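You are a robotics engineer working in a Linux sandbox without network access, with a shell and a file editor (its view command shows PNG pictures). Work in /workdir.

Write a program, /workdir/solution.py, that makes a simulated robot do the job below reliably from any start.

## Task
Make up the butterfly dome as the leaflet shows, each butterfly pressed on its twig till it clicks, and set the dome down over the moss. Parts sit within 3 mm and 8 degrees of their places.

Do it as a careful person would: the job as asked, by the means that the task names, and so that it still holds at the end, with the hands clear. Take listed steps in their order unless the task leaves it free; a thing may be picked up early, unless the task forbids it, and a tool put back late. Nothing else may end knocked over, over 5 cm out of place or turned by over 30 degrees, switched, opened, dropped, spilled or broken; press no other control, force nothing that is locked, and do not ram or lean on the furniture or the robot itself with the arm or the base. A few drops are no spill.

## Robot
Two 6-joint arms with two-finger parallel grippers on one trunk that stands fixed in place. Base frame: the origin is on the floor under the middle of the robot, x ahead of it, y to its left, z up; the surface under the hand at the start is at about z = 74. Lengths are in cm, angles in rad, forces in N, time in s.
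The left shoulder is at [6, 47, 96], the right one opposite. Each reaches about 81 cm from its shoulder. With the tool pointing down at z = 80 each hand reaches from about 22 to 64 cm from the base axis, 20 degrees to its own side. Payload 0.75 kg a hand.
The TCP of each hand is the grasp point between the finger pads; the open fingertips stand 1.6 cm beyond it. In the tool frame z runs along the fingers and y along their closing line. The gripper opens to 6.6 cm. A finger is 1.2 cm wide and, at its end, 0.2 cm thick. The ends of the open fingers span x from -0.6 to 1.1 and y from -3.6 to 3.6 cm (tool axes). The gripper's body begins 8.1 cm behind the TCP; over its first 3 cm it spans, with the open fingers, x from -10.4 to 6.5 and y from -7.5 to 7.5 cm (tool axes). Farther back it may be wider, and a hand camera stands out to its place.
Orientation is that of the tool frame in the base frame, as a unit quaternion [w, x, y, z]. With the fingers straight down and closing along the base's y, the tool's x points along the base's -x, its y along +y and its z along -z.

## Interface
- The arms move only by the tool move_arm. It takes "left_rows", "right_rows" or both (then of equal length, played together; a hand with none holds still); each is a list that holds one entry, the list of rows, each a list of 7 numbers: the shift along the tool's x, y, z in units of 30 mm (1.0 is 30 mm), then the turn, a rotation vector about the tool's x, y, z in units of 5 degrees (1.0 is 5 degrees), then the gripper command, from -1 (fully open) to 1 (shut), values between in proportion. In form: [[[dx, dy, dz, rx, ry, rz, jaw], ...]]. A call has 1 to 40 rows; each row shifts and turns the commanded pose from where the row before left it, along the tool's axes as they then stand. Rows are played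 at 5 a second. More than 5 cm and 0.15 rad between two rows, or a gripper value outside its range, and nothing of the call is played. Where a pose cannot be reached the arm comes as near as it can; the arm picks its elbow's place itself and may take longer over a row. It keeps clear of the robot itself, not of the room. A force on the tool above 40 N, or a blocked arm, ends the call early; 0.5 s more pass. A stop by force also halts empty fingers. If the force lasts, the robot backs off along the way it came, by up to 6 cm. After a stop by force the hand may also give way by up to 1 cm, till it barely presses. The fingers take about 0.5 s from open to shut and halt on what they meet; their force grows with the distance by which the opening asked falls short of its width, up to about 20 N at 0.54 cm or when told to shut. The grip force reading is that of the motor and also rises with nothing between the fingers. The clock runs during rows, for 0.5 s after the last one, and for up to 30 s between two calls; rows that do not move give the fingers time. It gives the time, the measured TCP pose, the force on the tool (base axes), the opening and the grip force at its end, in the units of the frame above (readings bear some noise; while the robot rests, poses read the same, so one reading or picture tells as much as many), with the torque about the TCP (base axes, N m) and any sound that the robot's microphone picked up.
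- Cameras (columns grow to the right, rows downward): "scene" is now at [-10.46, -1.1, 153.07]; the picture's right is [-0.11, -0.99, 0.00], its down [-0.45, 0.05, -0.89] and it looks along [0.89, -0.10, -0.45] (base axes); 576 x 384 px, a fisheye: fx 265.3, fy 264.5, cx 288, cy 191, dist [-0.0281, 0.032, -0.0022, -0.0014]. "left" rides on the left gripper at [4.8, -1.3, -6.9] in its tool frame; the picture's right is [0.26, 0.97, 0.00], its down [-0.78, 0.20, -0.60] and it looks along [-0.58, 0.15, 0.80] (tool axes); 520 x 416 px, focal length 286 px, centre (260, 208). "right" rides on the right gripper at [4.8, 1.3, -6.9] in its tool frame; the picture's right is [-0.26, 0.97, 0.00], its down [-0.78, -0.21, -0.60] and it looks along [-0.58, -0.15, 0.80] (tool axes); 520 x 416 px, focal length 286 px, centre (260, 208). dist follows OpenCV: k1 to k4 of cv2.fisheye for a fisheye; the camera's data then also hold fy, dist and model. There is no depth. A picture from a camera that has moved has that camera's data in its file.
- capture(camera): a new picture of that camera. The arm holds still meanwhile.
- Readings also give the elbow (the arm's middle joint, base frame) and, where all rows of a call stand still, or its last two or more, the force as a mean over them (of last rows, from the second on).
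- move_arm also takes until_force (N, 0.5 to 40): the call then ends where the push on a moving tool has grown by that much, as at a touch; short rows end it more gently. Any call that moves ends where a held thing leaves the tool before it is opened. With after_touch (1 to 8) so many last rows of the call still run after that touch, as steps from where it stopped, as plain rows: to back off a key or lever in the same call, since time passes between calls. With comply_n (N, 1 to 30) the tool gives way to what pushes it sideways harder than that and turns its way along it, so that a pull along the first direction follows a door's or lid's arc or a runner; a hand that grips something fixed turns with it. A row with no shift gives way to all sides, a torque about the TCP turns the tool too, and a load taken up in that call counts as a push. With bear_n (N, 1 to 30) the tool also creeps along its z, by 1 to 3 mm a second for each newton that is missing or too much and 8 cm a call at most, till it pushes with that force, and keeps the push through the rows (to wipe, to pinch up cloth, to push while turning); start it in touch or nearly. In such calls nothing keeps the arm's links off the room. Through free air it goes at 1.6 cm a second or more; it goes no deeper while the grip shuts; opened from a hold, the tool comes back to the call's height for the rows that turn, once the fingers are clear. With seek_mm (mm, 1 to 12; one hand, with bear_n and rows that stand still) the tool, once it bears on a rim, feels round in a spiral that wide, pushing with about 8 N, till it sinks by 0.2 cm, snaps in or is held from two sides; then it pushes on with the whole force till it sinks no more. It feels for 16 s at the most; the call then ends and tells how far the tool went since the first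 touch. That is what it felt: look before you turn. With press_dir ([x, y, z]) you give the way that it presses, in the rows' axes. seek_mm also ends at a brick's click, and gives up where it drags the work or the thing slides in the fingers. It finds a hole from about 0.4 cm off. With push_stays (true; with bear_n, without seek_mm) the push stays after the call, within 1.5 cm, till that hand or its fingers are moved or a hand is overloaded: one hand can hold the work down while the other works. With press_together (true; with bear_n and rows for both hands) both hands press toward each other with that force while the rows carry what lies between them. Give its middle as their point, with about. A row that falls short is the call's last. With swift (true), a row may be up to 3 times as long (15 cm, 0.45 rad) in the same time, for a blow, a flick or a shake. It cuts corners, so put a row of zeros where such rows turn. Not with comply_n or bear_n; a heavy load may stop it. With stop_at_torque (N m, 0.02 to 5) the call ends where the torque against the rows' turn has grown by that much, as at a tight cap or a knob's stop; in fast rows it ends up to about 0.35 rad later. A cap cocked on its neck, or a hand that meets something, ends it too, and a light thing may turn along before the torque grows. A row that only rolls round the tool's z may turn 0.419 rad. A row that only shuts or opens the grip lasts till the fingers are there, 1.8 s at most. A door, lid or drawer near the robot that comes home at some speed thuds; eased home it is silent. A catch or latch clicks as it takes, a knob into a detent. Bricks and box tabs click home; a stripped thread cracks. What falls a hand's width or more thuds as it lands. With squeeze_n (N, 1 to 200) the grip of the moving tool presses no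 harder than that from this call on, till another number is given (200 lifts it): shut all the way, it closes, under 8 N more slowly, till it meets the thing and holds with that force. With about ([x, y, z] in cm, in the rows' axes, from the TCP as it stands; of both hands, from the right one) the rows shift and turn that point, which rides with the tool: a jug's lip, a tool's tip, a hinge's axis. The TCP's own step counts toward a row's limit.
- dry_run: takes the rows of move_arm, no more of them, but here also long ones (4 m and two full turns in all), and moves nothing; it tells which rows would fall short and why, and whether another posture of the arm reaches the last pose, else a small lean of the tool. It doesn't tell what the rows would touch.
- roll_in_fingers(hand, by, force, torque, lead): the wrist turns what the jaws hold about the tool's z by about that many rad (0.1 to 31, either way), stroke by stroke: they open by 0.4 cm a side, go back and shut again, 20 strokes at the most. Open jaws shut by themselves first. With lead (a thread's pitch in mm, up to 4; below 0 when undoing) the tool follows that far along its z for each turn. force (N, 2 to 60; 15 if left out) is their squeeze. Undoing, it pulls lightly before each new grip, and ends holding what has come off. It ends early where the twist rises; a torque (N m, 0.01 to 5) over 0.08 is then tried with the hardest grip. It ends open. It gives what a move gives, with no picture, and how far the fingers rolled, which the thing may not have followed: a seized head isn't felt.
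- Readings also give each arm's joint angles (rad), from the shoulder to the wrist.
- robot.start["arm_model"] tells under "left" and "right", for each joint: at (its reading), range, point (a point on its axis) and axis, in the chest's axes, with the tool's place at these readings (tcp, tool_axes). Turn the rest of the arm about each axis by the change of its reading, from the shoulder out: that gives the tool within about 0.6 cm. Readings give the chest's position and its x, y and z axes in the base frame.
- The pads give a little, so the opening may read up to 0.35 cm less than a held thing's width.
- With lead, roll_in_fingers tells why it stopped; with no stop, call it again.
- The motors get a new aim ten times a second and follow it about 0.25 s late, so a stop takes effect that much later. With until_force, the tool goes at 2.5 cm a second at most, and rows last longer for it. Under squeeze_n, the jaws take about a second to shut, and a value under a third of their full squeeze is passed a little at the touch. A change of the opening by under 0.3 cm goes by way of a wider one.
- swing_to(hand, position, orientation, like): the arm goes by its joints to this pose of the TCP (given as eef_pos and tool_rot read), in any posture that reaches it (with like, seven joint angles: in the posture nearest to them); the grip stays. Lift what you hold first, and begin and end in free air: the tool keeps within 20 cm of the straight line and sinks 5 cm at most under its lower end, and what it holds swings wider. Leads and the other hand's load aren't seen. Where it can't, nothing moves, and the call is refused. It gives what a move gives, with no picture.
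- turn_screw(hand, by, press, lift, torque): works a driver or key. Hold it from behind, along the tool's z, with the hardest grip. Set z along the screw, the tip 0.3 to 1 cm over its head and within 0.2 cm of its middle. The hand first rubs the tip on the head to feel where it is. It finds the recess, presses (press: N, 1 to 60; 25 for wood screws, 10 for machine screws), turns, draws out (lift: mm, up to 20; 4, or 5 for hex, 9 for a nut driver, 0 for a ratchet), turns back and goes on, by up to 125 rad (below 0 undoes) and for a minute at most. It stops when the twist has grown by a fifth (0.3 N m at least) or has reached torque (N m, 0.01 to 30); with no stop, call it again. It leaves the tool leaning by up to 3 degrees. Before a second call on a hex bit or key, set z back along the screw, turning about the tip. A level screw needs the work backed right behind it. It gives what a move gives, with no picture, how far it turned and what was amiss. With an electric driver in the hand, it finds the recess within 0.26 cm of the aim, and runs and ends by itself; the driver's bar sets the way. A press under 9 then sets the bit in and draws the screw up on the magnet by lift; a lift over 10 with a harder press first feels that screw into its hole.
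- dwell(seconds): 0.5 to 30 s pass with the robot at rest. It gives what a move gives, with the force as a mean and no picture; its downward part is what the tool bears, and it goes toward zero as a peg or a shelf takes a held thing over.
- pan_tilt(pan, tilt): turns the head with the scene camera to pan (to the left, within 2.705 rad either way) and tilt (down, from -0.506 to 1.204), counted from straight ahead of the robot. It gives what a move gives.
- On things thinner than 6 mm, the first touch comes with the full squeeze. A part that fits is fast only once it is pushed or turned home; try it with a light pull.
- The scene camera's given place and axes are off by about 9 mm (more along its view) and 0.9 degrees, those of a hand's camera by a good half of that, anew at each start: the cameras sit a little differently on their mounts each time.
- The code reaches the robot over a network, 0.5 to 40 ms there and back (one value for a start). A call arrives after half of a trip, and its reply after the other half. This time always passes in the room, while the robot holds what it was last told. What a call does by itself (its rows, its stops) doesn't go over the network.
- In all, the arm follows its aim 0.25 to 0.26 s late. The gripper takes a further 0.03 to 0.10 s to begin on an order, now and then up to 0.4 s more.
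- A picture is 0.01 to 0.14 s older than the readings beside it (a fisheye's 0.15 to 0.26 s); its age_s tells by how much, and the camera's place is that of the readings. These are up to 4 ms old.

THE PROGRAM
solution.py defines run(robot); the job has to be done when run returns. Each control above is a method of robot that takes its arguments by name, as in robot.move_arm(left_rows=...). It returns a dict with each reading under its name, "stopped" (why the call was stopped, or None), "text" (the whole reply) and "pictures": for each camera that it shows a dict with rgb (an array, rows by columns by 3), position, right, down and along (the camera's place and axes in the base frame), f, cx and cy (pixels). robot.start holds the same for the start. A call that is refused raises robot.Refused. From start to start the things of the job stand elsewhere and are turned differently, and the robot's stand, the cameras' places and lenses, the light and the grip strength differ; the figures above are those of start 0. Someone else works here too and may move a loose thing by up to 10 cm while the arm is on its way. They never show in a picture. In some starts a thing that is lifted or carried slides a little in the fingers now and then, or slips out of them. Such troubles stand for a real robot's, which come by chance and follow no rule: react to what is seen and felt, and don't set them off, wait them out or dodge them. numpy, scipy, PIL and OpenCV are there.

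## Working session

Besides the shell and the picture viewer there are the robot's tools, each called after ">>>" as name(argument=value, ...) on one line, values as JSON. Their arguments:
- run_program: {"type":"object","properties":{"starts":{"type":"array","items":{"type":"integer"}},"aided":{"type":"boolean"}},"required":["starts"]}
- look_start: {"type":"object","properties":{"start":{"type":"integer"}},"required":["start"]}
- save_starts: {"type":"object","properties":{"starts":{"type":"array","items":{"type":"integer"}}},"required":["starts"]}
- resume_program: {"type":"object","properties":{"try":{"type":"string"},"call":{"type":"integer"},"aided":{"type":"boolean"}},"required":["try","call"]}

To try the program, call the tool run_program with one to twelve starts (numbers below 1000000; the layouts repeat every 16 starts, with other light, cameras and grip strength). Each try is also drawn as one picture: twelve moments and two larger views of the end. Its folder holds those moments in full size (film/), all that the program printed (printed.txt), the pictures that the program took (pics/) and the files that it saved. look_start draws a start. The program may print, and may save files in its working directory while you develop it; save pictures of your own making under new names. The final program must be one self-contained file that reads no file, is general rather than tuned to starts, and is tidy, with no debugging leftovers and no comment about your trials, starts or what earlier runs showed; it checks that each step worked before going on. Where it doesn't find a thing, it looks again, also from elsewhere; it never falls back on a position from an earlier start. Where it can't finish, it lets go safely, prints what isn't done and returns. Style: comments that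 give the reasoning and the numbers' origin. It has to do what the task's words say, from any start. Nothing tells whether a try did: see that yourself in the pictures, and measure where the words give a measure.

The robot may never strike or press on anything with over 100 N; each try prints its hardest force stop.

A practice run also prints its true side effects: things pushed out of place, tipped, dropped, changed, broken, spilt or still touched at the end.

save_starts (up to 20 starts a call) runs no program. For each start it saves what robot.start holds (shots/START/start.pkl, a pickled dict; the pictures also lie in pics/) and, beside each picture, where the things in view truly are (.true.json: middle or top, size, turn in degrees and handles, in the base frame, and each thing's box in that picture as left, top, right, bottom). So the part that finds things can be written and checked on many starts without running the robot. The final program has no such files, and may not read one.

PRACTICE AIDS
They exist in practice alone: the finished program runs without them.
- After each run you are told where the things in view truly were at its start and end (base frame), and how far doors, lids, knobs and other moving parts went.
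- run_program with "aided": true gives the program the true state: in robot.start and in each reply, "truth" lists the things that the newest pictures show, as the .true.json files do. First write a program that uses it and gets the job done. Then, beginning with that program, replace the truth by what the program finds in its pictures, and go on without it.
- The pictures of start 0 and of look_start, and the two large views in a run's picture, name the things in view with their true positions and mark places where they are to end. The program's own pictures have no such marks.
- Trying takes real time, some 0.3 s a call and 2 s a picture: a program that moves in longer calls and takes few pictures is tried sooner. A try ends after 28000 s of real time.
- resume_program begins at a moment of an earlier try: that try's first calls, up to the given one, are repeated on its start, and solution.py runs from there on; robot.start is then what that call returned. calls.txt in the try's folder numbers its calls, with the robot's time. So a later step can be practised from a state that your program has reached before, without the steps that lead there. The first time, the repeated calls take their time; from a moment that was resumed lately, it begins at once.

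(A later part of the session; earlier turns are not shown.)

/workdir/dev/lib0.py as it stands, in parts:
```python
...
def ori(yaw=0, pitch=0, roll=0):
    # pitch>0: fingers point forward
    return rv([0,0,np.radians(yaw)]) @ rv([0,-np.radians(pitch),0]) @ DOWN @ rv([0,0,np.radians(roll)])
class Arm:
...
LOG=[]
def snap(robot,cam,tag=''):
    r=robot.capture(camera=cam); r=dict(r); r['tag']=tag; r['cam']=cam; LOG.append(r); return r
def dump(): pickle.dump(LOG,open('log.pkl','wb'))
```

>>> run_program(starts=[0], aided=true)

```text
start 0: the program ran to its end; ended at 32 s after 35 calls; force stops 0; side effects: none; picture: runs/003_start0/film.png
truly, at the start (base frame, cm): toadstool middle [56.4, 34.1, 77.2], turned 52.0 degrees; toadstool middle [59.3, 23.8, 77.2], turned 60.0 degrees; crystal point middle [63.6, 15.9, 77.8], turned -105.0 degrees; long twig middle [39.0, 19.5, 79.9], turned -90.0 degrees; long twig middle [51.0, 19.5, 79.9], turned -90.0 degrees; short twig middle [57.0, 19.5, 78.2], turned -90.0 degrees; short twig middle [45.0, 19.5, 78.2], turned -90.0 degrees; clear dome middle [56.8, -16.5, 83.3], turned -90.0 degrees; blue butterfly middle [45.1, -11.5, 77.0], turned -90.0 degrees; orange butterfly middle [37.6, -20.0, 77.0], turned -90.0 degrees; yellow butterfly middle [37.6, -11.5, 77.0], turned -90.0 degrees; pink butterfly middle [45.1, -20.0, 77.0], turned -90.0 degrees; mossy base middle [49.5, 3.5, 76.3], turned -90.0 degrees; butterfly dome project board middle [48.5, 3.5, 75.3], turned -90.0 degrees
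truly, at the end (base frame, cm): long twig middle [39.0, 19.5, 79.9], turned -90.0 degrees; long twig middle [51.0, 19.5, 79.9], turned -90.0 degrees; clear dome middle [56.8, -16.5, 83.3], turned -90.0 degrees; blue butterfly middle [45.1, -11.5, 77.0], turned -90.0 degrees; orange butterfly middle [37.6, -20.0, 77.0], turned -90.0 degrees; yellow butterfly middle [37.6, -11.5, 77.0], turned -90.0 degrees; pink butterfly middle [45.1, -20.0, 77.0], turned -90.0 degrees; purple t-shirt middle [67.5, 54.4, 77.5], its own corners (two of the hem, then the upper outer ends) [[71.8, 54.4, 74.5], [67.5, 56.0, 74.5], [62.6, 62.4, 74.5], [68.6, 43.8, 74.7]], the middle of its top edge [62.5, 51.9, 74.5], 20% lying open; shirt basket middle [67.0, 54.0, 76.5], turned -90.0 degrees; mossy base middle [49.5, 3.5, 76.3], turned -90.0 degrees; butterfly dome project board middle [48.5, 3.5, 75.3], turned -90.0 degrees; green t-shirt middle [66.5, -47.4, 77.5], its own corners (two of the hem, then the upper outer ends) [[62.2, -47.4, 74.5], [66.5, -49.0, 74.5], [71.4, -55.4, 74.5], [65.4, -36.8, 74.7]], the middle of its top edge [71.5, -44.9, 74.5], 20% lying open; shirt basket middle [67.0, -47.0, 76.5], turned -90.0 degrees
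29] f [-1.9  0.1  1.9] q [ 0.44  0.94  0.    0.23 -0.07  1.73  0.24] t 8.3 pics []
left go [ 62.  13. 101.] err [-0.96  9.47 -1.58] rot [ 1.06  2.11 -0.18] f [ 6.7 -2.7 -2.5] q [ 0.44  0.96  0.    0.25 -0.07  1.72  0.24] t 9.0 pics []
left go [ 62.   3. 101.] err [-0.95 19.33 -1.19] rot [ 0.79  1.55 -0.22] f [ 9.  -3.9 -1.7] q [ 0.44  0.94  0.    0.27 -0.07  1.7   0.25] t 9.7 pics []
left go [60.  3. 92.] err [-1.2  19.18  0.49] rot [-0.27 -0.1  -0.34] f [-1.8  1.9  0.8] q [ 0.46  0.68  0.    1.01 -0.07  1.19  0.3 ] t 11.0 pics []
left go [60. 13. 92.] err [-1.61 19.31 -1.43] rot [ 0.71  2.14 -0.12] f [ 8.5 -2.3 -2.6] q [ 0.28  0.57  0.    1.28 -0.03  1.08  0.12] t 12.3 pics []
left go [60. 23. 92.] err [-1.12 19.15 -1.04] rot [ 0.08  1.5  -0.19] f [13.6 -0.8 -0.9] q [ 0.08  0.51  0.    1.36  0.03  1.04 -0.11] t 13.7 pics []
[]
left go [49.5  3.5 92. ] err [-1.44 19.32  0.21] rot [ 0.2   0.3  -0.74] f [-9.3  5.6 -0.8] q [ 0.52  0.5   0.    1.32  0.    1.33 -0.02] t 16.0 pics []
left go [49.5  3.5 84. ] err [-1.05 19.08  0.79] rot [-0.14 -0.08 -0.6 ] f [ 2.  -0.9  3.1] q [ 0.52  0.6   0.    1.41  0.    1.13 -0.01] t 17.3 pics []
left go [49.5  3.5 92. ] err [-1.42 19.25 -1.15] rot [ 0.81  1.68 -0.49] f [ 2.2 -0.6 -4.7] q [ 0.52  0.53  0.    1.31  0.    1.33 -0.01] t 18.6 pics []
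left go [38.  19.5 92. ] err [-1.03 19.12  0.2 ] rot [ 0.02  0.94 -0.49] f [ 8.  -2.  -0.1] q [ 0.26 -0.01  0.    2.06  0.    1.11 -0.27] t 20.7 pics []
left go [38.  19.5 87. ] err [-0.99 19.09  0.83] rot [-0.28 -0.16 -0.49] f [ 1.1 -0.8  3.7] q [ 0.26  0.07  0.    2.14  0.01  0.94 -0.27] t 21.6 pics []
left go [38.  19.5 92. ] err [-1.61 19.31 -0.41] rot [-0.01  1.31 -0.38] f [ 0.8 -0.4 -4.9] q [ 0.26 -0.01  0.    2.09  0.01  1.09 -0.28] t 22.5 pics []
left go [53. 34. 92.] err [-1.32 18.98  0.08] rot [-0.43  0.59 -0.27] f [-9.7 -2.3 -1.3] q [-0.13  0.42  0.    1.45  0.01  1.28 -0.67] t 24.8 pics []
left go [53. 34. 80.] err [-0.98 18.75  0.51] rot [-0.24 -0.01 -0.79] f [1.8 0.  2.8] q [-0.23  0.49  0.    1.83  0.43  0.61 -1.09] t 26.3 pics []
right go [ 37.6 -16.   85. ] err [-0.31 -0.16  0.28] rot [ 0.    0.11 -0.11] f [-5.  -5.6  0.9] q [0.78 0.44 0.   1.67 0.   1.04 0.78] t 29.5 pics []
right go [ 37.6 -20.   81. ] err [0.25 0.36 0.72] rot [ 0.57 -0.57 -0.23] f [0.3 1.8 3.5] q [0.71 0.45 0.   1.8  0.   0.88 0.71] t 30.6 pics []
right go [ 33. -20.  81.] err [0.15 0.31 0.07] rot [ 0.53  0.31 -0.55] f [ 3.4  4.6 -3.3] q [ 1.04  0.32  0.    2.24 -1.17  0.56  2.08] t 32.3 pics []
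```

```bash
cd /workdir; ls -R runs/003_start0 | head -70 | tr '\n' ' '; cut -c1-260 runs/003_start0/printed.txt | grep -v '^left_\|^right_\|^chest' | head -22; head -c 600 runs/003_start0/calls.txt
```

```text
runs/003_start0: calls.txt film film.png log.pkl pics printed.txt solution.py  runs/003_start0/film: 00_0s.png 01_4s.png 02_4s.png 03_10s.png 04_10s.png 05_16s.png 06_16s.png 07_22s.png 08_22s.png 09_29s.png 10_29s.png 11_32s.png  runs/003_start0/pics: 000_left.json 000_left.png 000_right.json 000_right.png 000_scene.json 000_scene.png 003_scene.json 003_scene.png 005_left.json 005_left.png 007_left.json 007_left.png 009_left.json 009_left.png 012_left.json 012_left.png 014_left.json 014_left.png 016_left.json 016_left.png 018_left.json 018_left.png 021_left.json 021_left.png 023_left.json 023_left.png 028_left.json 028_left.png 032_left.json 032_left.png 035_right.json 035_right.png 037_right.json 037_right.png 039_right.json 039_right.png right go [ 30. -35. 108.] err [0.09 0.22 0.01] rot [ 0.46  0.11 -0.23] f [6.2 2.9 3.3] q [ 0.46 -0.29  0.    1.81  0.01  1.62  0.46] t 2.9 pics []
time: 2.9
right joints allow a turn about the tool's z of: [2.443, -3.491]
head pan, tilt: [-0.106, 0.469]
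dict_keys(['stopped', 'text', 'time', 'left_eef_pos', 'left_tool_rot', 'left_force', 'left_wrist_torque', 'left_grip_width', 'left_grasp_force', 'left_joint angles', 'left_elbow', 'right_eef_pos', 'right_tool_rot', 'right_force', 'right_wrist_torque', 'right_g
time: 4.2
head pan, tilt: [0.0, 0.901]
taken
[]
left go [ 48.  15. 104.] err [-0.05  0.12  0.03] rot [0.07 0.27 0.12] f [-10.9   9.   -5.5] q [ 0.68  0.51  0.    0.91 -0.07  1.57  0.41] t 6.3 pics []
left go [ 62.  23. 101.] err [-1.04 -0.47  0.58] rot [ 0.1   0.23 -0.29] f [-1.9  0.1  1.9] q [ 0.44  0.94  0.    0.23 -0.07  1.73  0.24] t 8.3 pics []
left go [ 62.  13. 101.] err [-0.96  9.47 -1.58] rot [ 1.06  2.11 -0.18] f [ 6.7 -2.7 -2.5] q [ 0.44  0.96  0.    0.25 -0.07  1.72  0.24] t 9.0 pics []
left go [ 62.   3. 101.] err [-0.95 19.33 -1.19] rot [ 0.79  1.55 -0.22] f [ 9.  -3.9 -1.7] q [ 0.44  0.94  0.    0.27 -0.07  1.7   0.25] t 9.7 pics []
left go [60.  3. 92.] err [-1.2  19.18  0.49] rot [-0.27 -0.1  -0.34] f [-1.8  1.9  0.8] q [ 0.46  0.68  0.    1.01 -0.07  1.19  0.3 ] t 11.0 pics []
left go [60. 13. 92.] err [-1.61 19.31 -1.43] rot [ 0.71  2.14 -0.12] f [ 8.5 -2.3 -2.6] q [ 0.28  0.57  0.    1.28 -0.03  1.08  0.12] t 12.3 pics []
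left go [60. 23. 92.] err [-1.12 19.15 -1.04] rot [ 0.08  1.5  -0.19] f [13.6 -0.8 -0.9] q [ 0.08  0.51  0.    1.36  0.03  1.04 -0.11] t 13.7 pics []
[]
left go [49.5  3.5 92. ] err [-1.44 19.32  0.21] rot [ 0.2   0.3  -0.74] f [-9.3  5.6 -0.8] q [ 0.52  0.5   0.    1.32  0.    1.33 -0.02] t 16.0 pics []
left go [49.5  3.5 84. ] err [-1.05 19.08  0.79] rot [-0.14 -0.08 -0.6 ] f [ 2.  -0.9  3.1] q [ 0.52  0.6   0.    1.41  0.    1.13 -0.01] t 17.3 pics []
left go [49.5  3.5 92. ] err [-1.42 19.25 -1.15] rot [ 0.81  1.68 -0.49] f [ 2.2 -0.6 -4.7] q [ 0.52  0.53  0.    1.31  0.    1.33 -0.01] t 18.6 pics []
left go [38.  19.5 92. ] err [-1.03 19.12  0.2 ] rot [ 0.02  0.94 -0.49] f [ 8.  -2.  -0.1] q [ 0.26 -0.01  0.    2.06  0.    1.11 -0.27] t 20.7 pics []
left go [38.  19.5 87. ] err [-0.99 19.09  0.83] rot [-0.28 -0.16 -0.49] f [ 1.1 -0.8  3.7] q [ 0.26  0.07  0.    2.14  0.01  0.94 -0.27] t 21.6 pics []
1 2.9 s move_arm
2 4.2 s pan_tilt
3 4.2 s capture
4 6.3 s move_arm
5 6.3 s capture
6 8.3 s move_arm
7 8.3 s capture
8 9.0 s move_arm
9 9.0 s capture
10 9.7 s move_arm
11 9.7 s capture
12 11.0 s move_arm
13 11.0 s capture
14 12.3 s move_arm
15 12.3 s capture
16 13.7 s move_arm
17 13.7 s capture
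18 16.0 s move_arm
19 16.0 s capture
20 17.3 s move_arm
21 17.3 s capture
22 18.6 s move_arm
23 20.7 s move_arm
24 21.6 s move_arm
25 21.6 s capture
26 22.5 s move_arm
27 24.8 s move_arm
28 26.3 s move_arm
29 26.3 s capture
30 29.5 s move_arm
31 29.5 s capture
32 30.6 s move_arm
33 30.6 s capture
34 32.3
```

View /workdir/runs/003_start0/film.png

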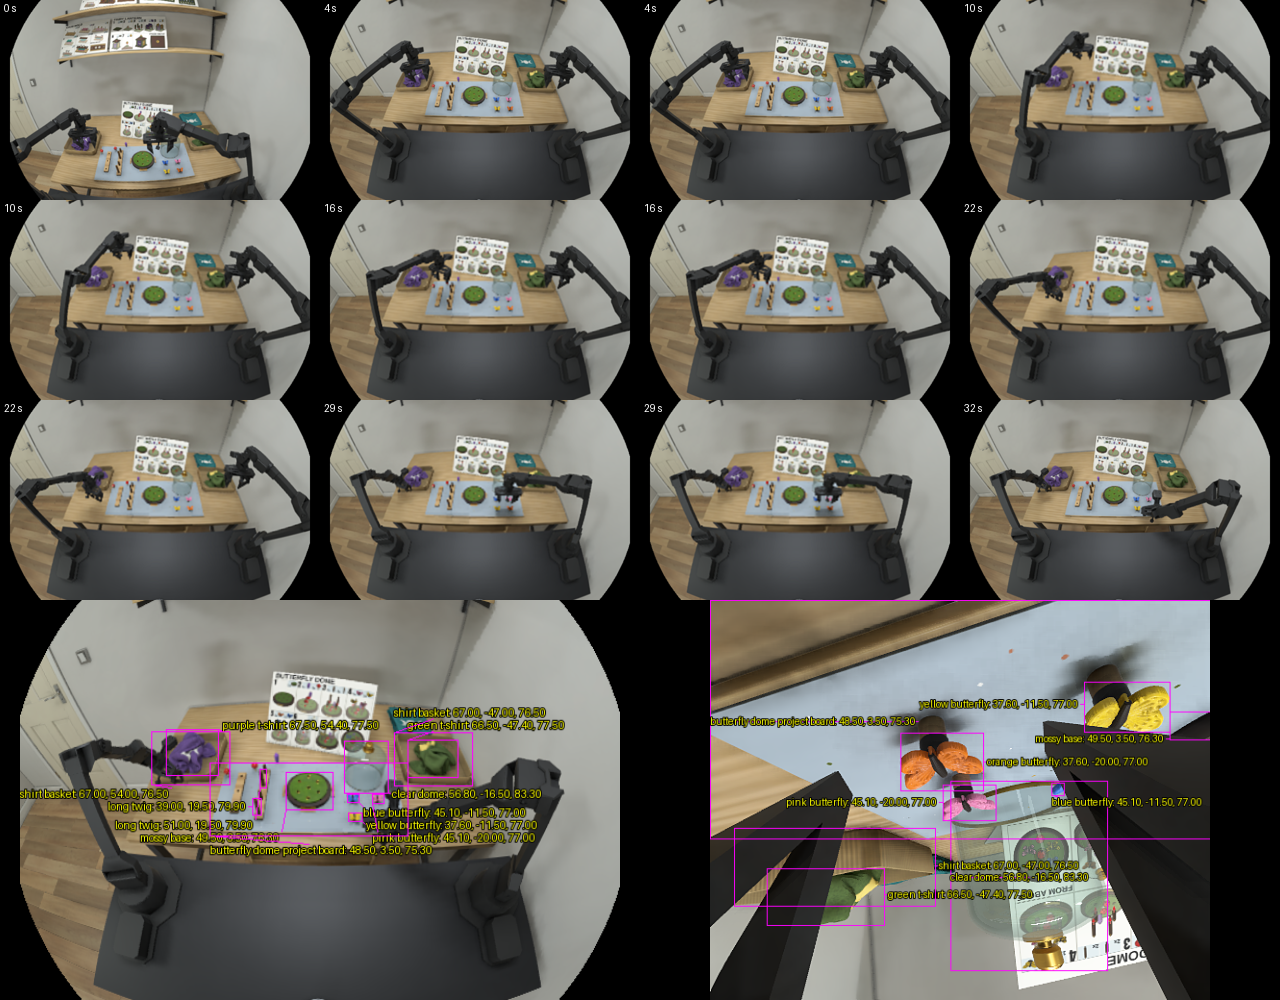

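```bash
cd /workdir; cat >> dev/lib0.py <<'E'
def wrist_dist(side,p,R):
    sh=np.array([6,47 if side=='left' else -47,96.])
    return np.linalg.norm(np.array(p)-20*R[:,2]-sh)
_go=Arm.go
def go(s,p,R=None,**kw):
    R=s.cR if R is None else R
    d=wrist_dist(s.side,p,R)
    if d>60.2: print('UNREACH',p,d); return None
    return _go(s,p,R,**kw)
Arm.go=go
E
cat > dev/e2.py <<'E'
def run(robot):
    L=Arm(robot,'left'); R=Arm(robot,'right')
    # start 8: base at 39.5,-1.5 ; leaflet 70.1,8.7,87.3
    r=R.go([25,-35,108],ori(0))
    r=robot.pan_tilt(pan=0,tilt=0.9)
    L.go([52,12,100],ori(-8,15)); snap(robot,'left')
    for y in (22,12,2):
        L.go([63,y,98],ori(-20,35)); snap(robot,'left')
    for y in (-4,2,12,22):
        L.go([58,y,87],ori(-25,40)); snap(robot,'left')
    L.go([35,25,105],ori(-30,20)); 
    R.go([50,-12,103],ori(20,30)); 
    R.go([64,-7,98],ori(20,35)); snap(robot,'right')
    R.go([61,-7,93],ori(20,32)); snap(robot,'right')
    R.go([50,-12,103],ori(20,30)); 
    R.go([30,-15,105],ori(60,45)); 
    L.go([35,10,100],ori(0,0)); snap(robot,'right')
    L.go([35,10,100],ori(-90,0)); snap(robot,'right')
    L.jaw=1; L.go([35,10,100],ori(-90,0),hold=4); snap(robot,'right'); snap(robot,'left')
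    L.jaw=-1
    R.go([25,-35,108],ori(0))
    L.go([39.5,-1.5,92],ori(-55,10)); snap(robot,'left')
    L.go([39.5,-1.5,83],ori(-55,10)); snap(robot,'left')
    dump()
E
cat dev/lib0.py dev/e2.py > solution.py
```

```text
(no output)
```

>>> run_program(starts=[8], aided=true)

```text
start 8: the program ran to its end; ended at 40 s after 35 calls; force stops 0; side effects: none; picture: runs/004_start8/film.png
truly, at the start (base frame, cm): toadstool middle [54.1, 18.5, 77.2], turned -19.0 degrees; toadstool middle [31.2, 19.3, 77.2], turned -179.0 degrees; long twig middle [29.0, 14.5, 79.9], turned -90.0 degrees; long twig middle [41.0, 14.5, 79.9], turned -90.0 degrees; short twig middle [47.0, 14.5, 78.2], turned -90.0 degrees; short twig middle [35.0, 14.5, 78.2], turned -90.0 degrees; clear dome middle [46.8, -21.5, 83.3], turned -90.0 degrees; blue butterfly middle [35.1, -16.5, 77.0], turned -90.0 degrees; orange butterfly middle [27.6, -25.0, 77.0], turned -90.0 degrees; yellow butterfly middle [27.6, -16.5, 77.0], turned -90.0 degrees; pink butterfly middle [35.1, -25.0, 77.0], turned -90.0 degrees; mossy base middle [39.5, -1.5, 76.3], turned -90.0 degrees; butterfly dome project board middle [38.5, -1.5, 75.3], turned -90.0 degrees; butterfly dome leaflet middle [70.1, 8.7, 87.3], turned -86.0 degrees
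truly, at the end (base frame, cm): toadstool middle [31.2, 19.3, 77.2], turned -179.0 degrees; crystal point middle [53.9, 2.9, 77.8], turned 147.0 degrees; long twig middle [29.0, 14.5, 79.9], turned -90.0 degrees; long twig middle [41.0, 14.5, 79.9], turned -90.0 degrees; clear dome middle [46.8, -21.5, 83.3], turned -90.0 degrees; blue butterfly middle [35.1, -16.5, 77.0], turned -90.0 degrees; orange butterfly middle [27.6, -25.0, 77.0], turned -90.0 degrees; yellow butterfly middle [27.6, -16.5, 77.0], turned -90.0 degrees; pink butterfly middle [35.1, -25.0, 77.0], turned -90.0 degrees; mossy base middle [39.5, -1.5, 76.3], turned -90.0 degrees; butterfly dome project board middle [38.5, -1.5, 75.3], turned -90.0 degrees; butterfly dome leaflet middle [70.1, 8.7, 87.3], turned -86.0 degrees
err [ 0.07  0.3  -1.62] rot [0.32 1.94 0.55] f [16.7 -7.5  0.9] q [ 0.42  0.59  0.    1.13 -0.05  0.85  0.11] t 8.0 pics []
left go [63. 12. 98.] err [-0.31 -0.07 -0.04] rot [-0.22  0.64 -0.4 ] f [-16.1  11.   -4.4] q [ 0.59  0.8   0.    0.71 -0.15  1.05  0.27] t 9.3 pics []
UNREACH [63, 2, 98] 64.50992691588307
UNREACH [58, -4, 87] 61.1908357453393
left go [58.  2. 87.] err [-0.15 -0.09  0.12] rot [0.28 0.8  0.08] f [-10.2   9.9   1. ] q [ 0.78  0.92  0.    0.88 -0.33  0.71  0.52] t 11.2 pics []
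left go [58. 12. 87.] err [-0.16  0.13 -1.55] rot [0.72 1.49 0.32] f [12.8 -9.5 -4.4] q [ 0.63  0.7   0.    1.36 -0.3   0.44  0.43] t 12.6 pics []
left go [58. 22. 87.] err [-0.01  0.01 -1.36] rot [0.37 1.42 0.19] f [11.4 -5.5 -3.8] q [ 0.45  0.55  0.    1.64 -0.02  0.29  0.03] t 13.9 pics []
left go [ 35.  25. 105.] err [ 0.02  0.23 -0.54] rot [0.36 1.08 0.22] f [ 2.3 -1.6 -5.1] q [ 0.67 -0.2   0.    1.87 -0.05  1.14  0.16] t 17.0 pics []
right go [ 50. -12. 103.] err [-0.41 -0.31 -0.09] rot [-0.04  0.71 -0.3 ] f [-7.6 -7.9 -3.3] q [ 0.74  0.38  0.    1.24 -0.21  1.06  0.46] t 20.3 pics []
UNREACH [64, -7, 98] 62.20294356297415
right go [61. -7. 93.] err [-0.3   0.1  -0.13] rot [-0.02  0.65  0.16] f [-14.6 -12.   -2.5] q [ 0.68  0.96  0.    0.56 -0.19  1.11  0.37] t 22.3 pics []
right go [ 50. -12. 103.] err [ 0.44  0.13 -0.94] rot [-0.42  0.64 -0.17] f [10.8  8.8  2.2] q [ 0.73  0.41  0.    1.21 -0.22  1.05  0.45] t 24.2 pics []
right go [ 30. -15. 105.] err [-0.02 -0.14 -0.2 ] rot [-0.48  0.12 -0.17] f [4.6 6.3 2.9] q [ 0.86 -0.3   0.    2.12  0.24  0.56 -0.34] t 26.6 pics []
left go [ 35.  10. 100.] err [-0.07  0.21  0.16] rot [ 0.   -0.23 -0.34] f [-8.   9.8 -4.5] q [ 0.91  0.39  0.    1.23 -0.    1.52  0.9 ] t 28.5 pics []
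left go [ 35.  10. 100.] err [-0.07  0.08  0.11] rot [0.08 0.24 0.08] f [-5.6  6.4 -3.7] q [ 0.9   0.39  0.    1.22  0.    1.53 -0.67] t 31.9 pics []
left go [ 35.  10. 100.] err [-0.03  0.02  0.11] rot [-0.16  0.16 -0.  ] f [-2.   2.7 -0.4] q [ 0.9   0.39  0.    1.22  0.    1.53 -0.67] t 33.8 pics []
right go [ 25. -35. 108.] err [-0.19  0.03 -0.2 ] rot [ 0.11 -0.23  0.46] f [-2.7 -1.9 -5.1] q [ 0.57 -0.45  0.    1.95  0.    1.64  0.56] t 36.5 pics []
left go [39.5 -1.5 92. ] err [-0.03  0.2   0.05] rot [ 0.36  0.37 -0.09] f [-9.2 12.8 -1. ] q [0.96 0.79 0.   0.82 0.   1.37 0.  ] t 38.4 pics []
left go [39.5 -1.5 83. ] err [ 0.15 -0.2   0.66] rot [-0.33 -0.17  0.12] f [ 1.7 -2.6  3.7] q [0.96 0.86 0.   0.97 0.   1.13 0.01] t 39.8 pics []
```

```bash
cd /workdir; cat > dev/mont.py <<'E'
import sys,cv2,numpy as np,pickle
def mont(ims,out,cols=3,scale=1.0,rot=False):
    ims=[cv2.rotate(i,cv2.ROTATE_180) if rot else i for i in ims]
    h=max(i.shape[0] for i in ims); w=max(i.shape[1] for i in ims)
    ims=[cv2.copyMakeBorder(i,0,h-i.shape[0],0,w-i.shape[1],cv2.BORDER_CONSTANT) for i in ims]
    while len(ims)%cols: ims.append(np.zeros_like(ims[0]))
    m=np.vstack([np.hstack(ims[i:i+cols]) for i in range(0,len(ims),cols)])
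    if scale!=1: m=cv2.resize(m,None,fx=scale,fy=scale,interpolation=cv2.INTER_CUBIC if scale>1 else cv2.INTER_AREA)
    cv2.imwrite(out,m[...,::-1])
E
python3 -c "
import sys; sys.path.insert(0,'dev')
from mont import *
L=pickle.load(open('runs/004_start8/log.pkl','rb'))
I=[l['pictures'][l['cam']]['rgb'] for l in L]; print(len(I))
mont([I[i] for i in (0,1,2,7,6,5,8,9)],'tmp/a.png',3,1.15,True)
"
```

```text
16
```

View /workdir/tmp/a.png

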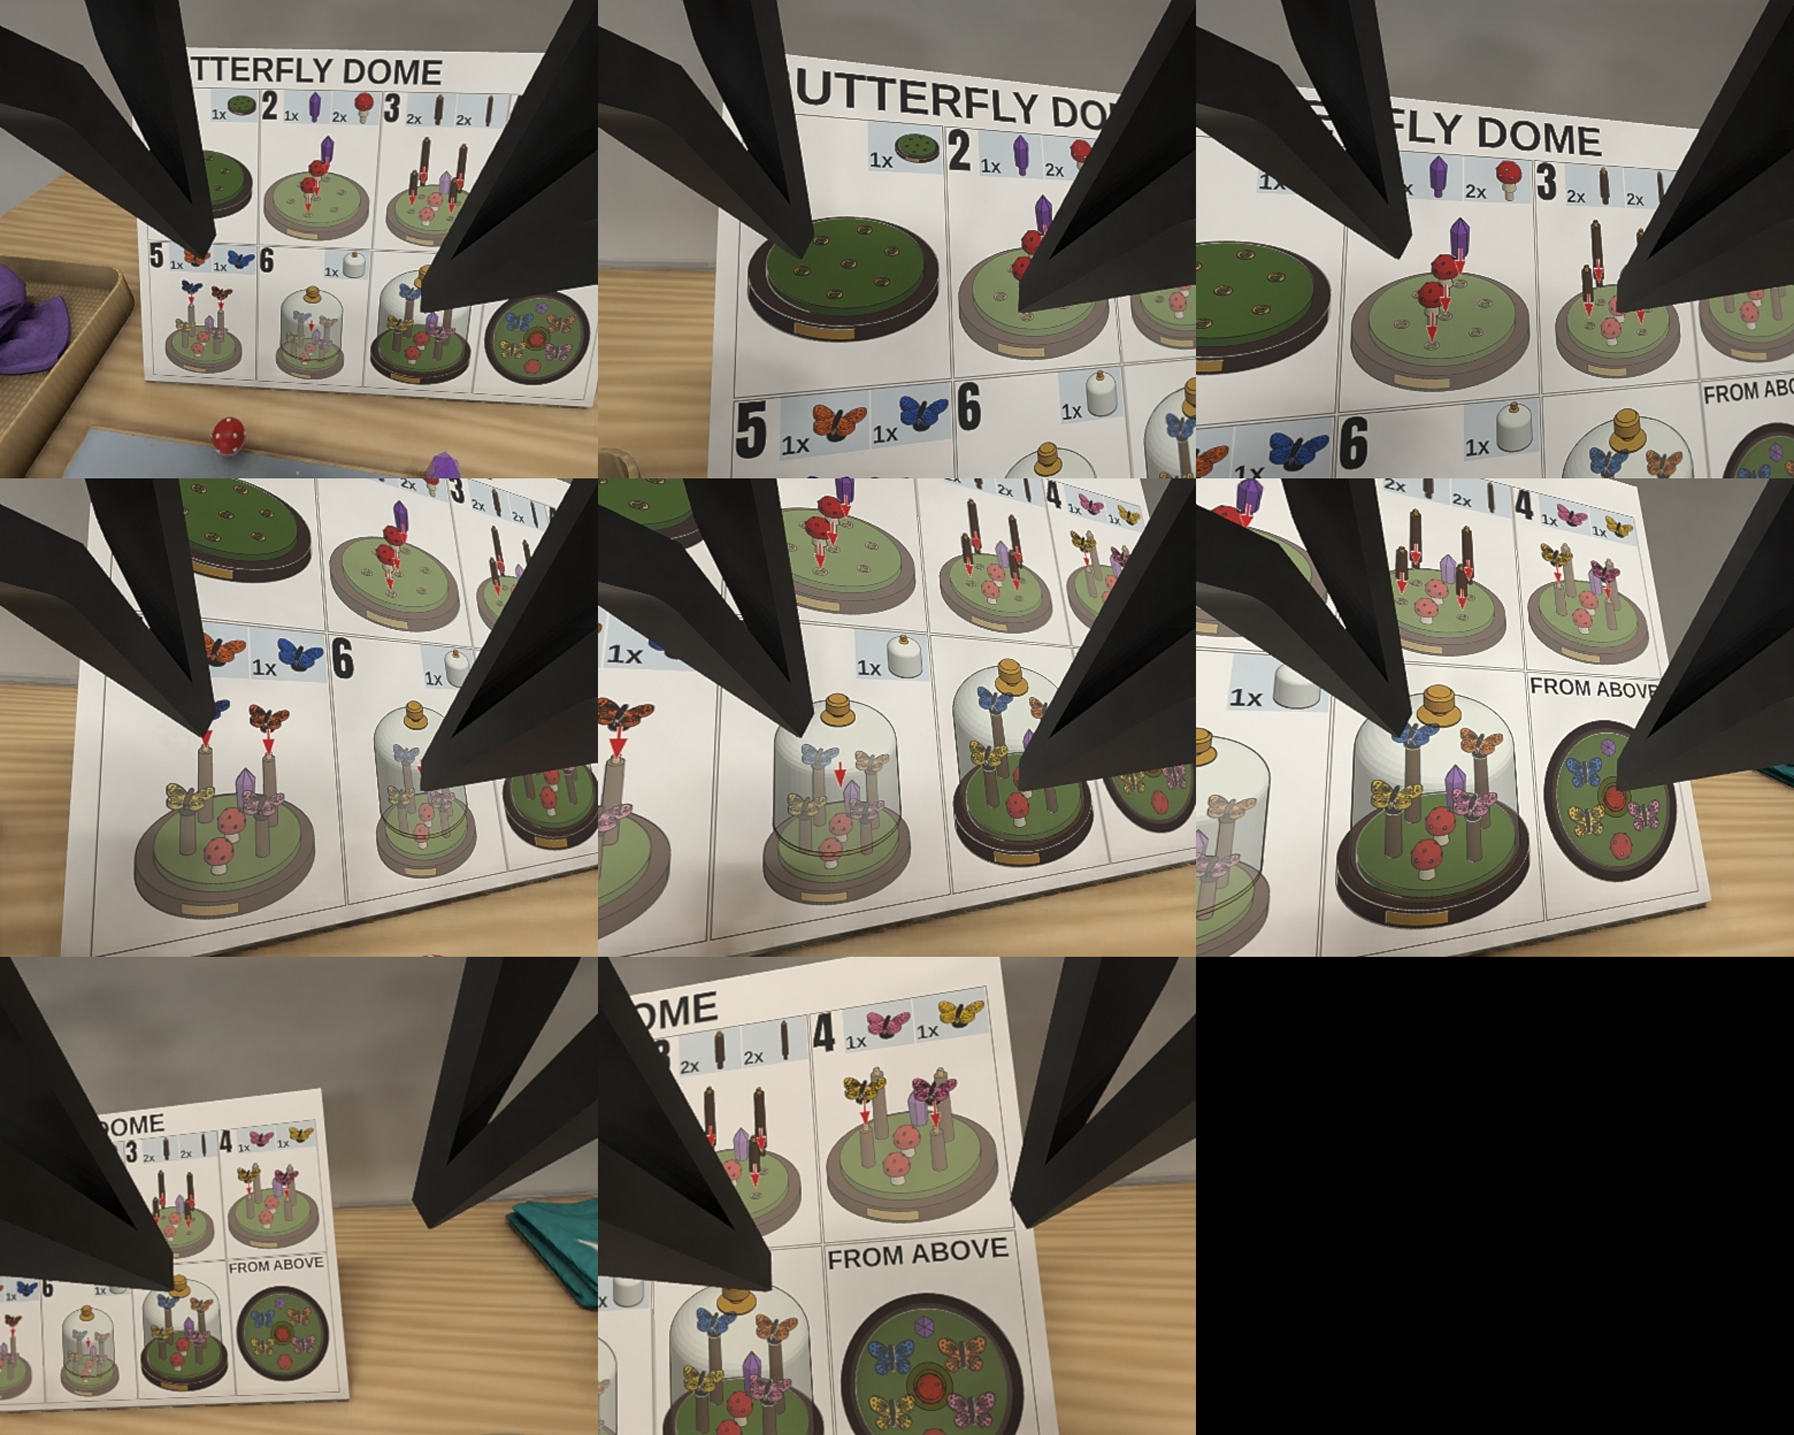

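```bash
cd /workdir; python3 -c "
import sys; sys.path.insert(0,'dev')
from mont import *
L=pickle.load(open('runs/004_start8/log.pkl','rb'))
I=[l['pictures'][l['cam']]['rgb'] for l in L]; print(len(I))
L0=pickle.load(open('runs/003_start0/log.pkl','rb'))
J=[l['pictures'][l['cam']]['rgb'] for l in L0]
mont(I[10:16]+J[-3:],'tmp/a.png',3,1.15,True)
print(L[-1]['truth'][0], L[-1].keys())
"
```

```text
16
{'name': 'toadstool', 'centre': [54.1, 18.5, 77.2], 'size': [2.5, 2.5, 4.2], 'yaw': -19.0, 'tilt': 0, 'foot_top_z': [75.1, 79.3]} dict_keys(['stopped', 'text', 'taken', 'truth', 'pictures', 'tag', 'cam'])
```

View /workdir/tmp/a.png

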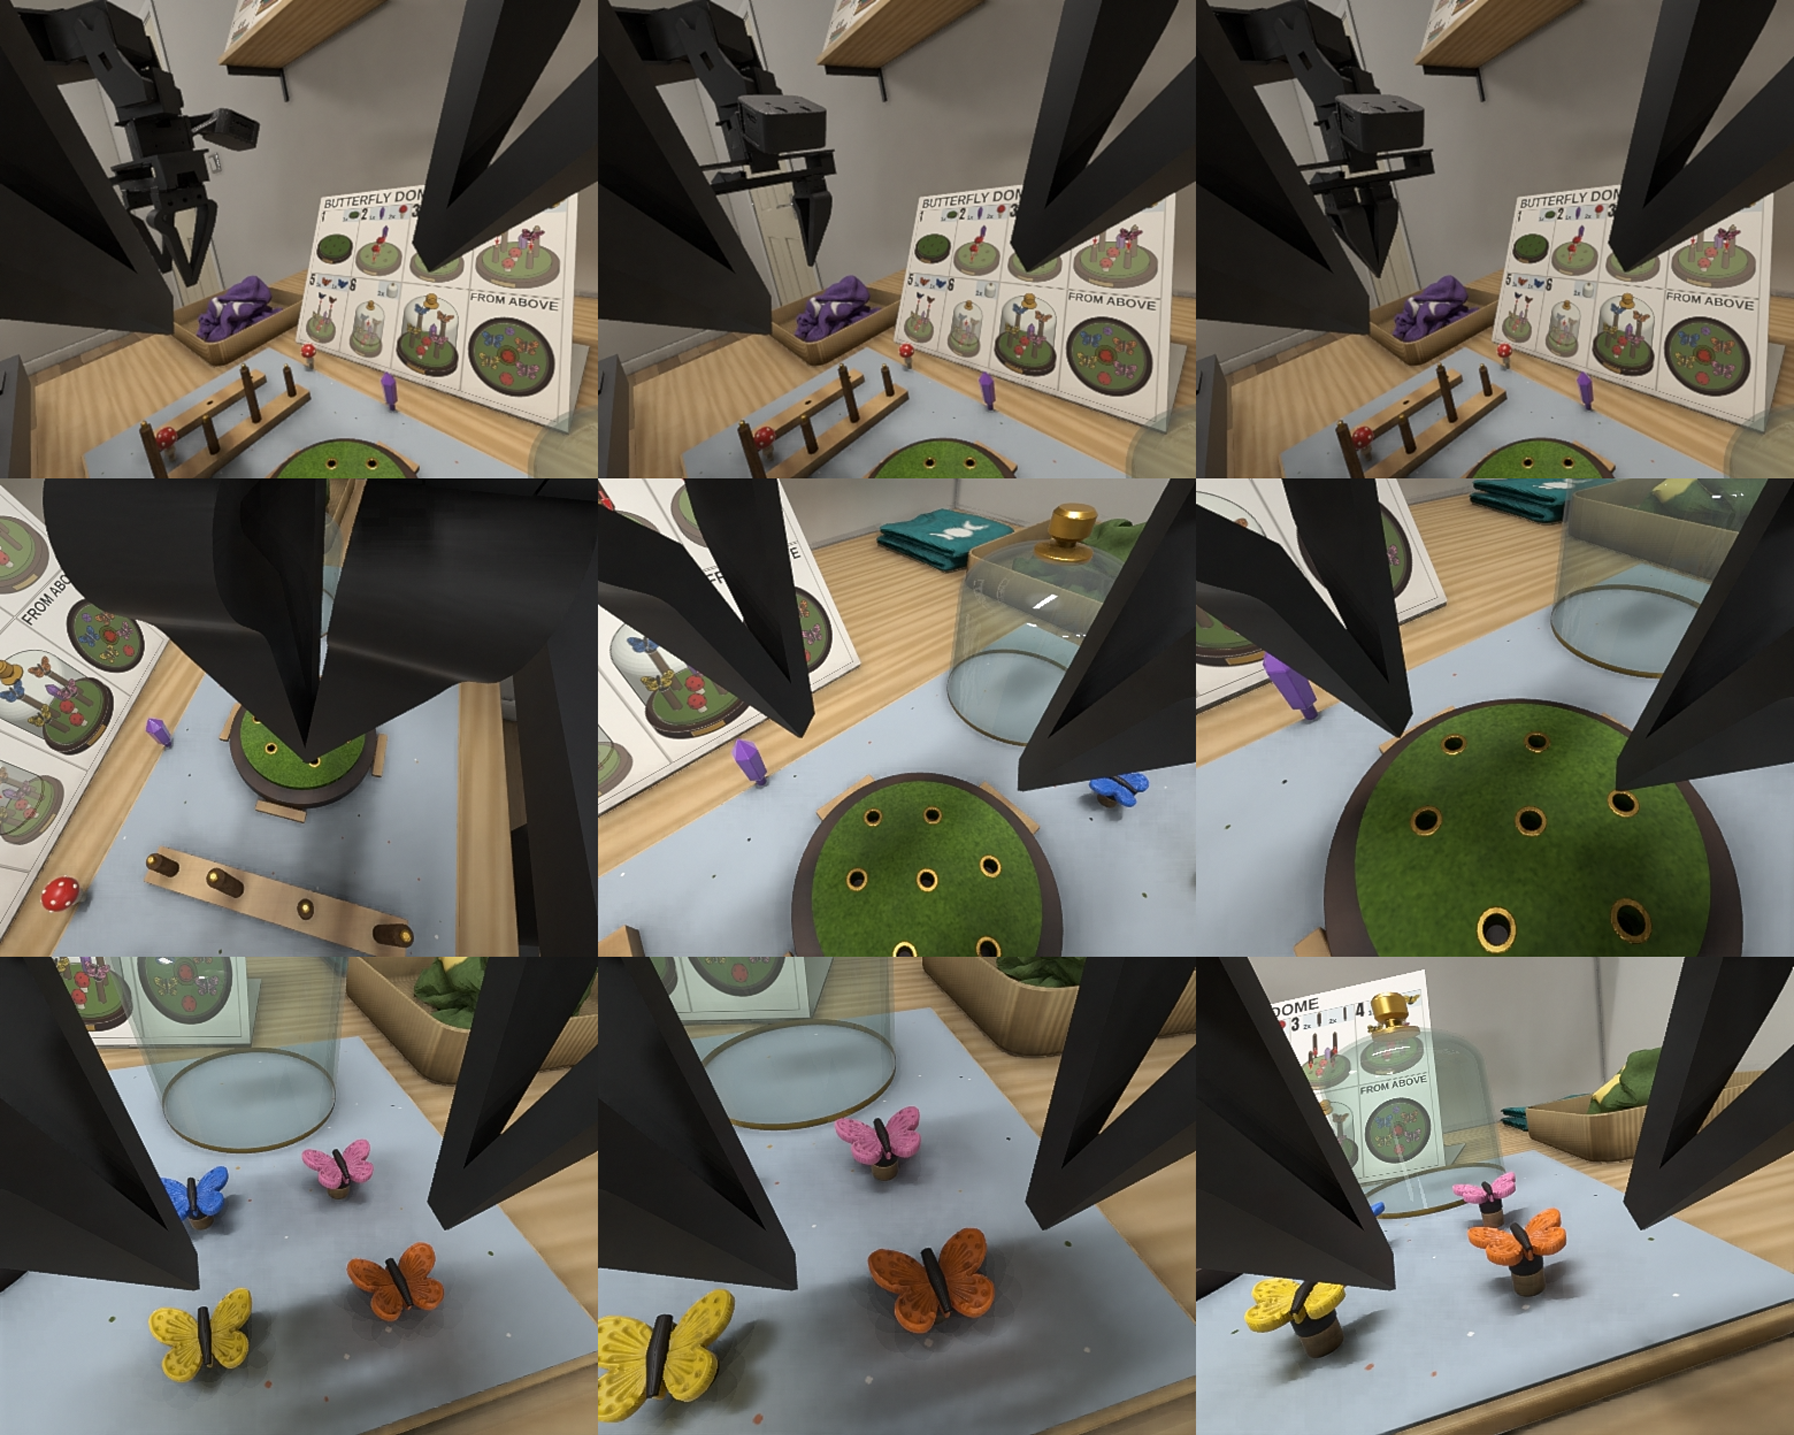

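```bash
cd /workdir; cat > dev/e3.py <<'E'
import time
def run(robot):
    L=Arm(robot,'left'); R=Arm(robot,'right')
    B=np.array([t for t in robot.start['truth'] if t['name']=='mossy base'][0]['centre']); B[2]=77.5
    rng=np.random.default_rng(0)
    R.go([25,-35,108],ori(0))
    t0=time.time()
    for A,sg in ((L,1),(R,-1)):
        az=np.degrees(np.arctan2(B[1]-47*sg,B[0]-6)); u=np.array([np.cos(np.radians(az)),np.sin(np.radians(az)),0])
        A.go(B-8*u+[0,0,22],ori(az,10))
        for k in range(16):
            for _ in range(100):
                yaw=az+rng.uniform(-45,45); pit=rng.uniform(-5,35); roll=rng.uniform(-15,15)
                Rm=ori(yaw,pit,roll); d=Rm@np.array([-0.25,0.12*sg,0.96]); dist=rng.uniform(17,26)
                cam=B-d*dist; p=cam-Rm@np.array([4.8,-1.3*sg,-6.9])
                if wrist_dist(A.side,p,Rm)<59.5 and p[2]>87 and (sg>0 or yaw<az+10): break
            A.go(p,Rm,hold=2); r=snap(robot,A.side); r['read']=A.r; r['cp']=A.cp; r['cR']=A.cR
        A.go(B-8*u+[0,0,22],ori(az,10))
        A.go([25,35*sg,108],ori(0))
    print('real',time.time()-t0)
    LOG.append(dict(robot.start))
    dump()
E
cat dev/lib0.py dev/e3.py | sed 's/^        print(s.side,.go.*$//' > solution.py
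```

```text
(no output)
```

>>> run_program(starts=[8,10,15], aided=true)

```text
start 8: the program ran to its end; ended at 75 s after 71 calls; force stops 0; side effects: none; picture: runs/005_start8/film.png
truly, at the start (base frame, cm): toadstool middle [54.1, 18.5, 77.2], turned -19.0 degrees; toadstool middle [31.2, 19.3, 77.2], turned -179.0 degrees; long twig middle [29.0, 14.5, 79.9], turned -90.0 degrees; long twig middle [41.0, 14.5, 79.9], turned -90.0 degrees; short twig middle [47.0, 14.5, 78.2], turned -90.0 degrees; short twig middle [35.0, 14.5, 78.2], turned -90.0 degrees; clear dome middle [46.8, -21.5, 83.3], turned -90.0 degrees; blue butterfly middle [35.1, -16.5, 77.0], turned -90.0 degrees; orange butterfly middle [27.6, -25.0, 77.0], turned -90.0 degrees; yellow butterfly middle [27.6, -16.5, 77.0], turned -90.0 degrees; pink butterfly middle [35.1, -25.0, 77.0], turned -90.0 degrees; mossy base middle [39.5, -1.5, 76.3], turned -90.0 degrees; butterfly dome project board middle [38.5, -1.5, 75.3], turned -90.0 degrees; butterfly dome leaflet middle [70.1, 8.7, 87.3], turned -86.0 degrees
truly, at the end (base frame, cm): toadstool middle [54.1, 18.5, 77.2], turned -19.0 degrees; toadstool middle [31.2, 19.3, 77.2], turned -179.0 degrees; crystal point middle [53.9, 2.9, 77.8], turned 147.0 degrees; long twig middle [29.0, 14.5, 79.9], turned -90.0 degrees; long twig middle [41.0, 14.5, 79.9], turned -90.0 degrees; short twig middle [47.0, 14.5, 78.2], turned -90.0 degrees; clear dome middle [46.8, -21.5, 83.3], turned -90.0 degrees; blue butterfly middle [35.1, -16.5, 77.0], turned -90.0 degrees; orange butterfly middle [27.6, -25.0, 77.0], turned -90.0 degrees; yellow butterfly middle [27.6, -16.5, 77.0], turned -90.0 degrees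; pink butterfly middle [35.1, -25.0, 77.0], turned -90.0 degrees
real 52.54887890815735

start 10: the program ran to its end; ended at 78 s after 71 calls; force stops 0; side effects: none; picture: runs/005_start10/film.png
truly, at the start (base frame, cm): toadstool middle [65.3, 21.1, 76.1], turned 63.0 degrees; toadstool middle [30.3, 1.9, 76.1], turned 49.0 degrees; crystal point middle [55.3, 10.8, 77.8], turned -51.0 degrees; long twig middle [39.0, 14.5, 79.9], turned -90.0 degrees; long twig middle [51.0, 14.5, 79.9], turned -90.0 degrees; short twig middle [57.0, 14.5, 78.2], turned -90.0 degrees; short twig middle [45.0, 14.5, 78.2], turned -90.0 degrees; clear dome middle [56.8, -21.5, 83.3], turned -90.0 degrees; blue butterfly middle [45.1, -16.5, 77.0], turned -90.0 degrees; orange butterfly middle [37.6, -25.0, 77.0], turned -90.0 degrees; yellow butterfly middle [37.6, -16.5, 77.0], turned -90.0 degrees; pink butterfly middle [45.1, -25.0, 77.0], turned -90.0 degrees; mossy base middle [49.5, -1.5, 76.3], turned -90.0 degrees; butterfly dome project board middle [48.5, -1.5, 75.3], turned -90.0 degrees
truly, at the end (base frame, cm): toadstool middle [30.3, 1.9, 76.1], turned 49.0 degrees; crystal point middle [55.3, 10.8, 77.8], turned -51.0 degrees; long twig middle [39.0, 14.5, 79.9], turned -90.0 degrees; long twig middle [51.0, 14.5, 79.9], turned -90.0 degrees; clear dome middle [56.8, -21.5, 83.3], turned -90.0 degrees; blue butterfly middle [45.1, -16.5, 77.0], turned -90.0 degrees; orange butterfly middle [37.6, -25.0, 77.0], turned -90.0 degrees; yellow butterfly middle [37.6, -16.5, 77.0], turned -90.0 degrees; pink butterfly middle [45.1, -25.0, 77.0], turned -90.0 degrees
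real 52.427528381347656

start 15: the program ran to its end; ended at 69 s after 67 calls; force stops 0; side effects: none; picture: runs/005_start15/film.png
truly, at the start (base frame, cm): toadstool middle [44.6, 17.1, 77.2], turned 12.0 degrees; toadstool middle [44.6, -3.8, 77.2], turned -128.0 degrees; crystal point middle [61.9, 19.3, 77.8], turned 178.0 degrees; long twig middle [49.0, 14.5, 79.9], turned -90.0 degrees; long twig middle [61.0, 14.5, 79.9], turned -90.0 degrees; short twig middle [67.0, 14.5, 78.2], turned -90.0 degrees; short twig middle [55.0, 14.5, 78.2], turned -90.0 degrees; clear dome middle [66.8, -21.5, 83.3], turned -90.0 degrees; blue butterfly middle [55.1, -16.5, 77.0], turned -90.0 degrees; orange butterfly middle [47.6, -25.0, 77.0], turned -90.0 degrees; yellow butterfly middle [47.6, -16.5, 77.0], turned -90.0 degrees; pink butterfly middle [55.1, -25.0, 77.0], turned -90.0 degrees; mossy base middle [59.5, -1.5, 76.3], turned -90.0 degrees; butterfly dome project board middle [58.5, -1.5, 75.3], turned -90.0 degrees
truly, at the end (base frame, cm): toadstool middle [44.6, 17.1, 77.2], turned 12.0 degrees; toadstool middle [44.6, -3.8, 77.2], turned -128.0 degrees; long twig middle [49.0, 14.5, 79.9], turned -90.0 degrees; long twig middle [61.0, 14.5, 79.9], turned -90.0 degrees; clear dome middle [66.8, -21.5, 83.3], turned -90.0 degrees; blue butterfly middle [55.1, -16.5, 77.0], turned -90.0 degrees; orange butterfly middle [47.6, -25.0, 77.0], turned -90.0 degrees; yellow butterfly middle [47.6, -16.5, 77.0], turned -90.0 degrees; pink butterfly middle [55.1, -25.0, 77.0], turned -90.0 degrees
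UNREACH [53.57  3.87 99.5 ] 65.01715776124941
UNREACH [53.57  3.87 99.5 ] 65.01715776124941
UNREACH [53.41 -6.68 99.5 ] 63.17165246494351
UNREACH [53.41 -6.68 99.5 ] 63.17165246494351
real 49.16928815841675
```

```bash
cd /workdir; cat > dev/rings0.py <<'E'
import sys; sys.path.insert(0,'dev')
from mont import *
from lib0 import *
def rings(rgb):
    f=cv2.GaussianBlur(rgb.astype(np.float32),(0,0),0.7)
    r,g,b=f[...,0],f[...,1],f[...,2]
    m=((g-r)/(g+r+8)>0.06)&((g-b)/(g+b+8)>0.25)
    cs,h=cv2.findContours(m.astype(np.uint8),cv2.RETR_CCOMP,cv2.CHAIN_APPROX_NONE)
    out=[]
    for c,hh in zip(cs,h[0]):
        if hh[3]<0 or len(c)<20 or cv2.contourArea(cs[hh[3]])<1500: continue
        e=cv2.fitEllipse(c); a=cv2.contourArea(c)
        if a>0.9*np.pi*e[1][0]*e[1][1]/4 and a>40: out.append(e)
    return out
if __name__=='__main__':
    L=pickle.load(open('runs/005_start10/log.pkl','rb'))[:-1]
    I=[]
    for l in L[:3]+L[16:19]:
        im=l['pictures'][l['cam']]['rgb'].copy()
        for e in rings(im): cv2.ellipse(im,e,(255,0,255),1)
        I.append(im)
    mont(I,'tmp/a.png',3,1,True)
E
python3 dev/rings0.py
```

```text
(no output)
```

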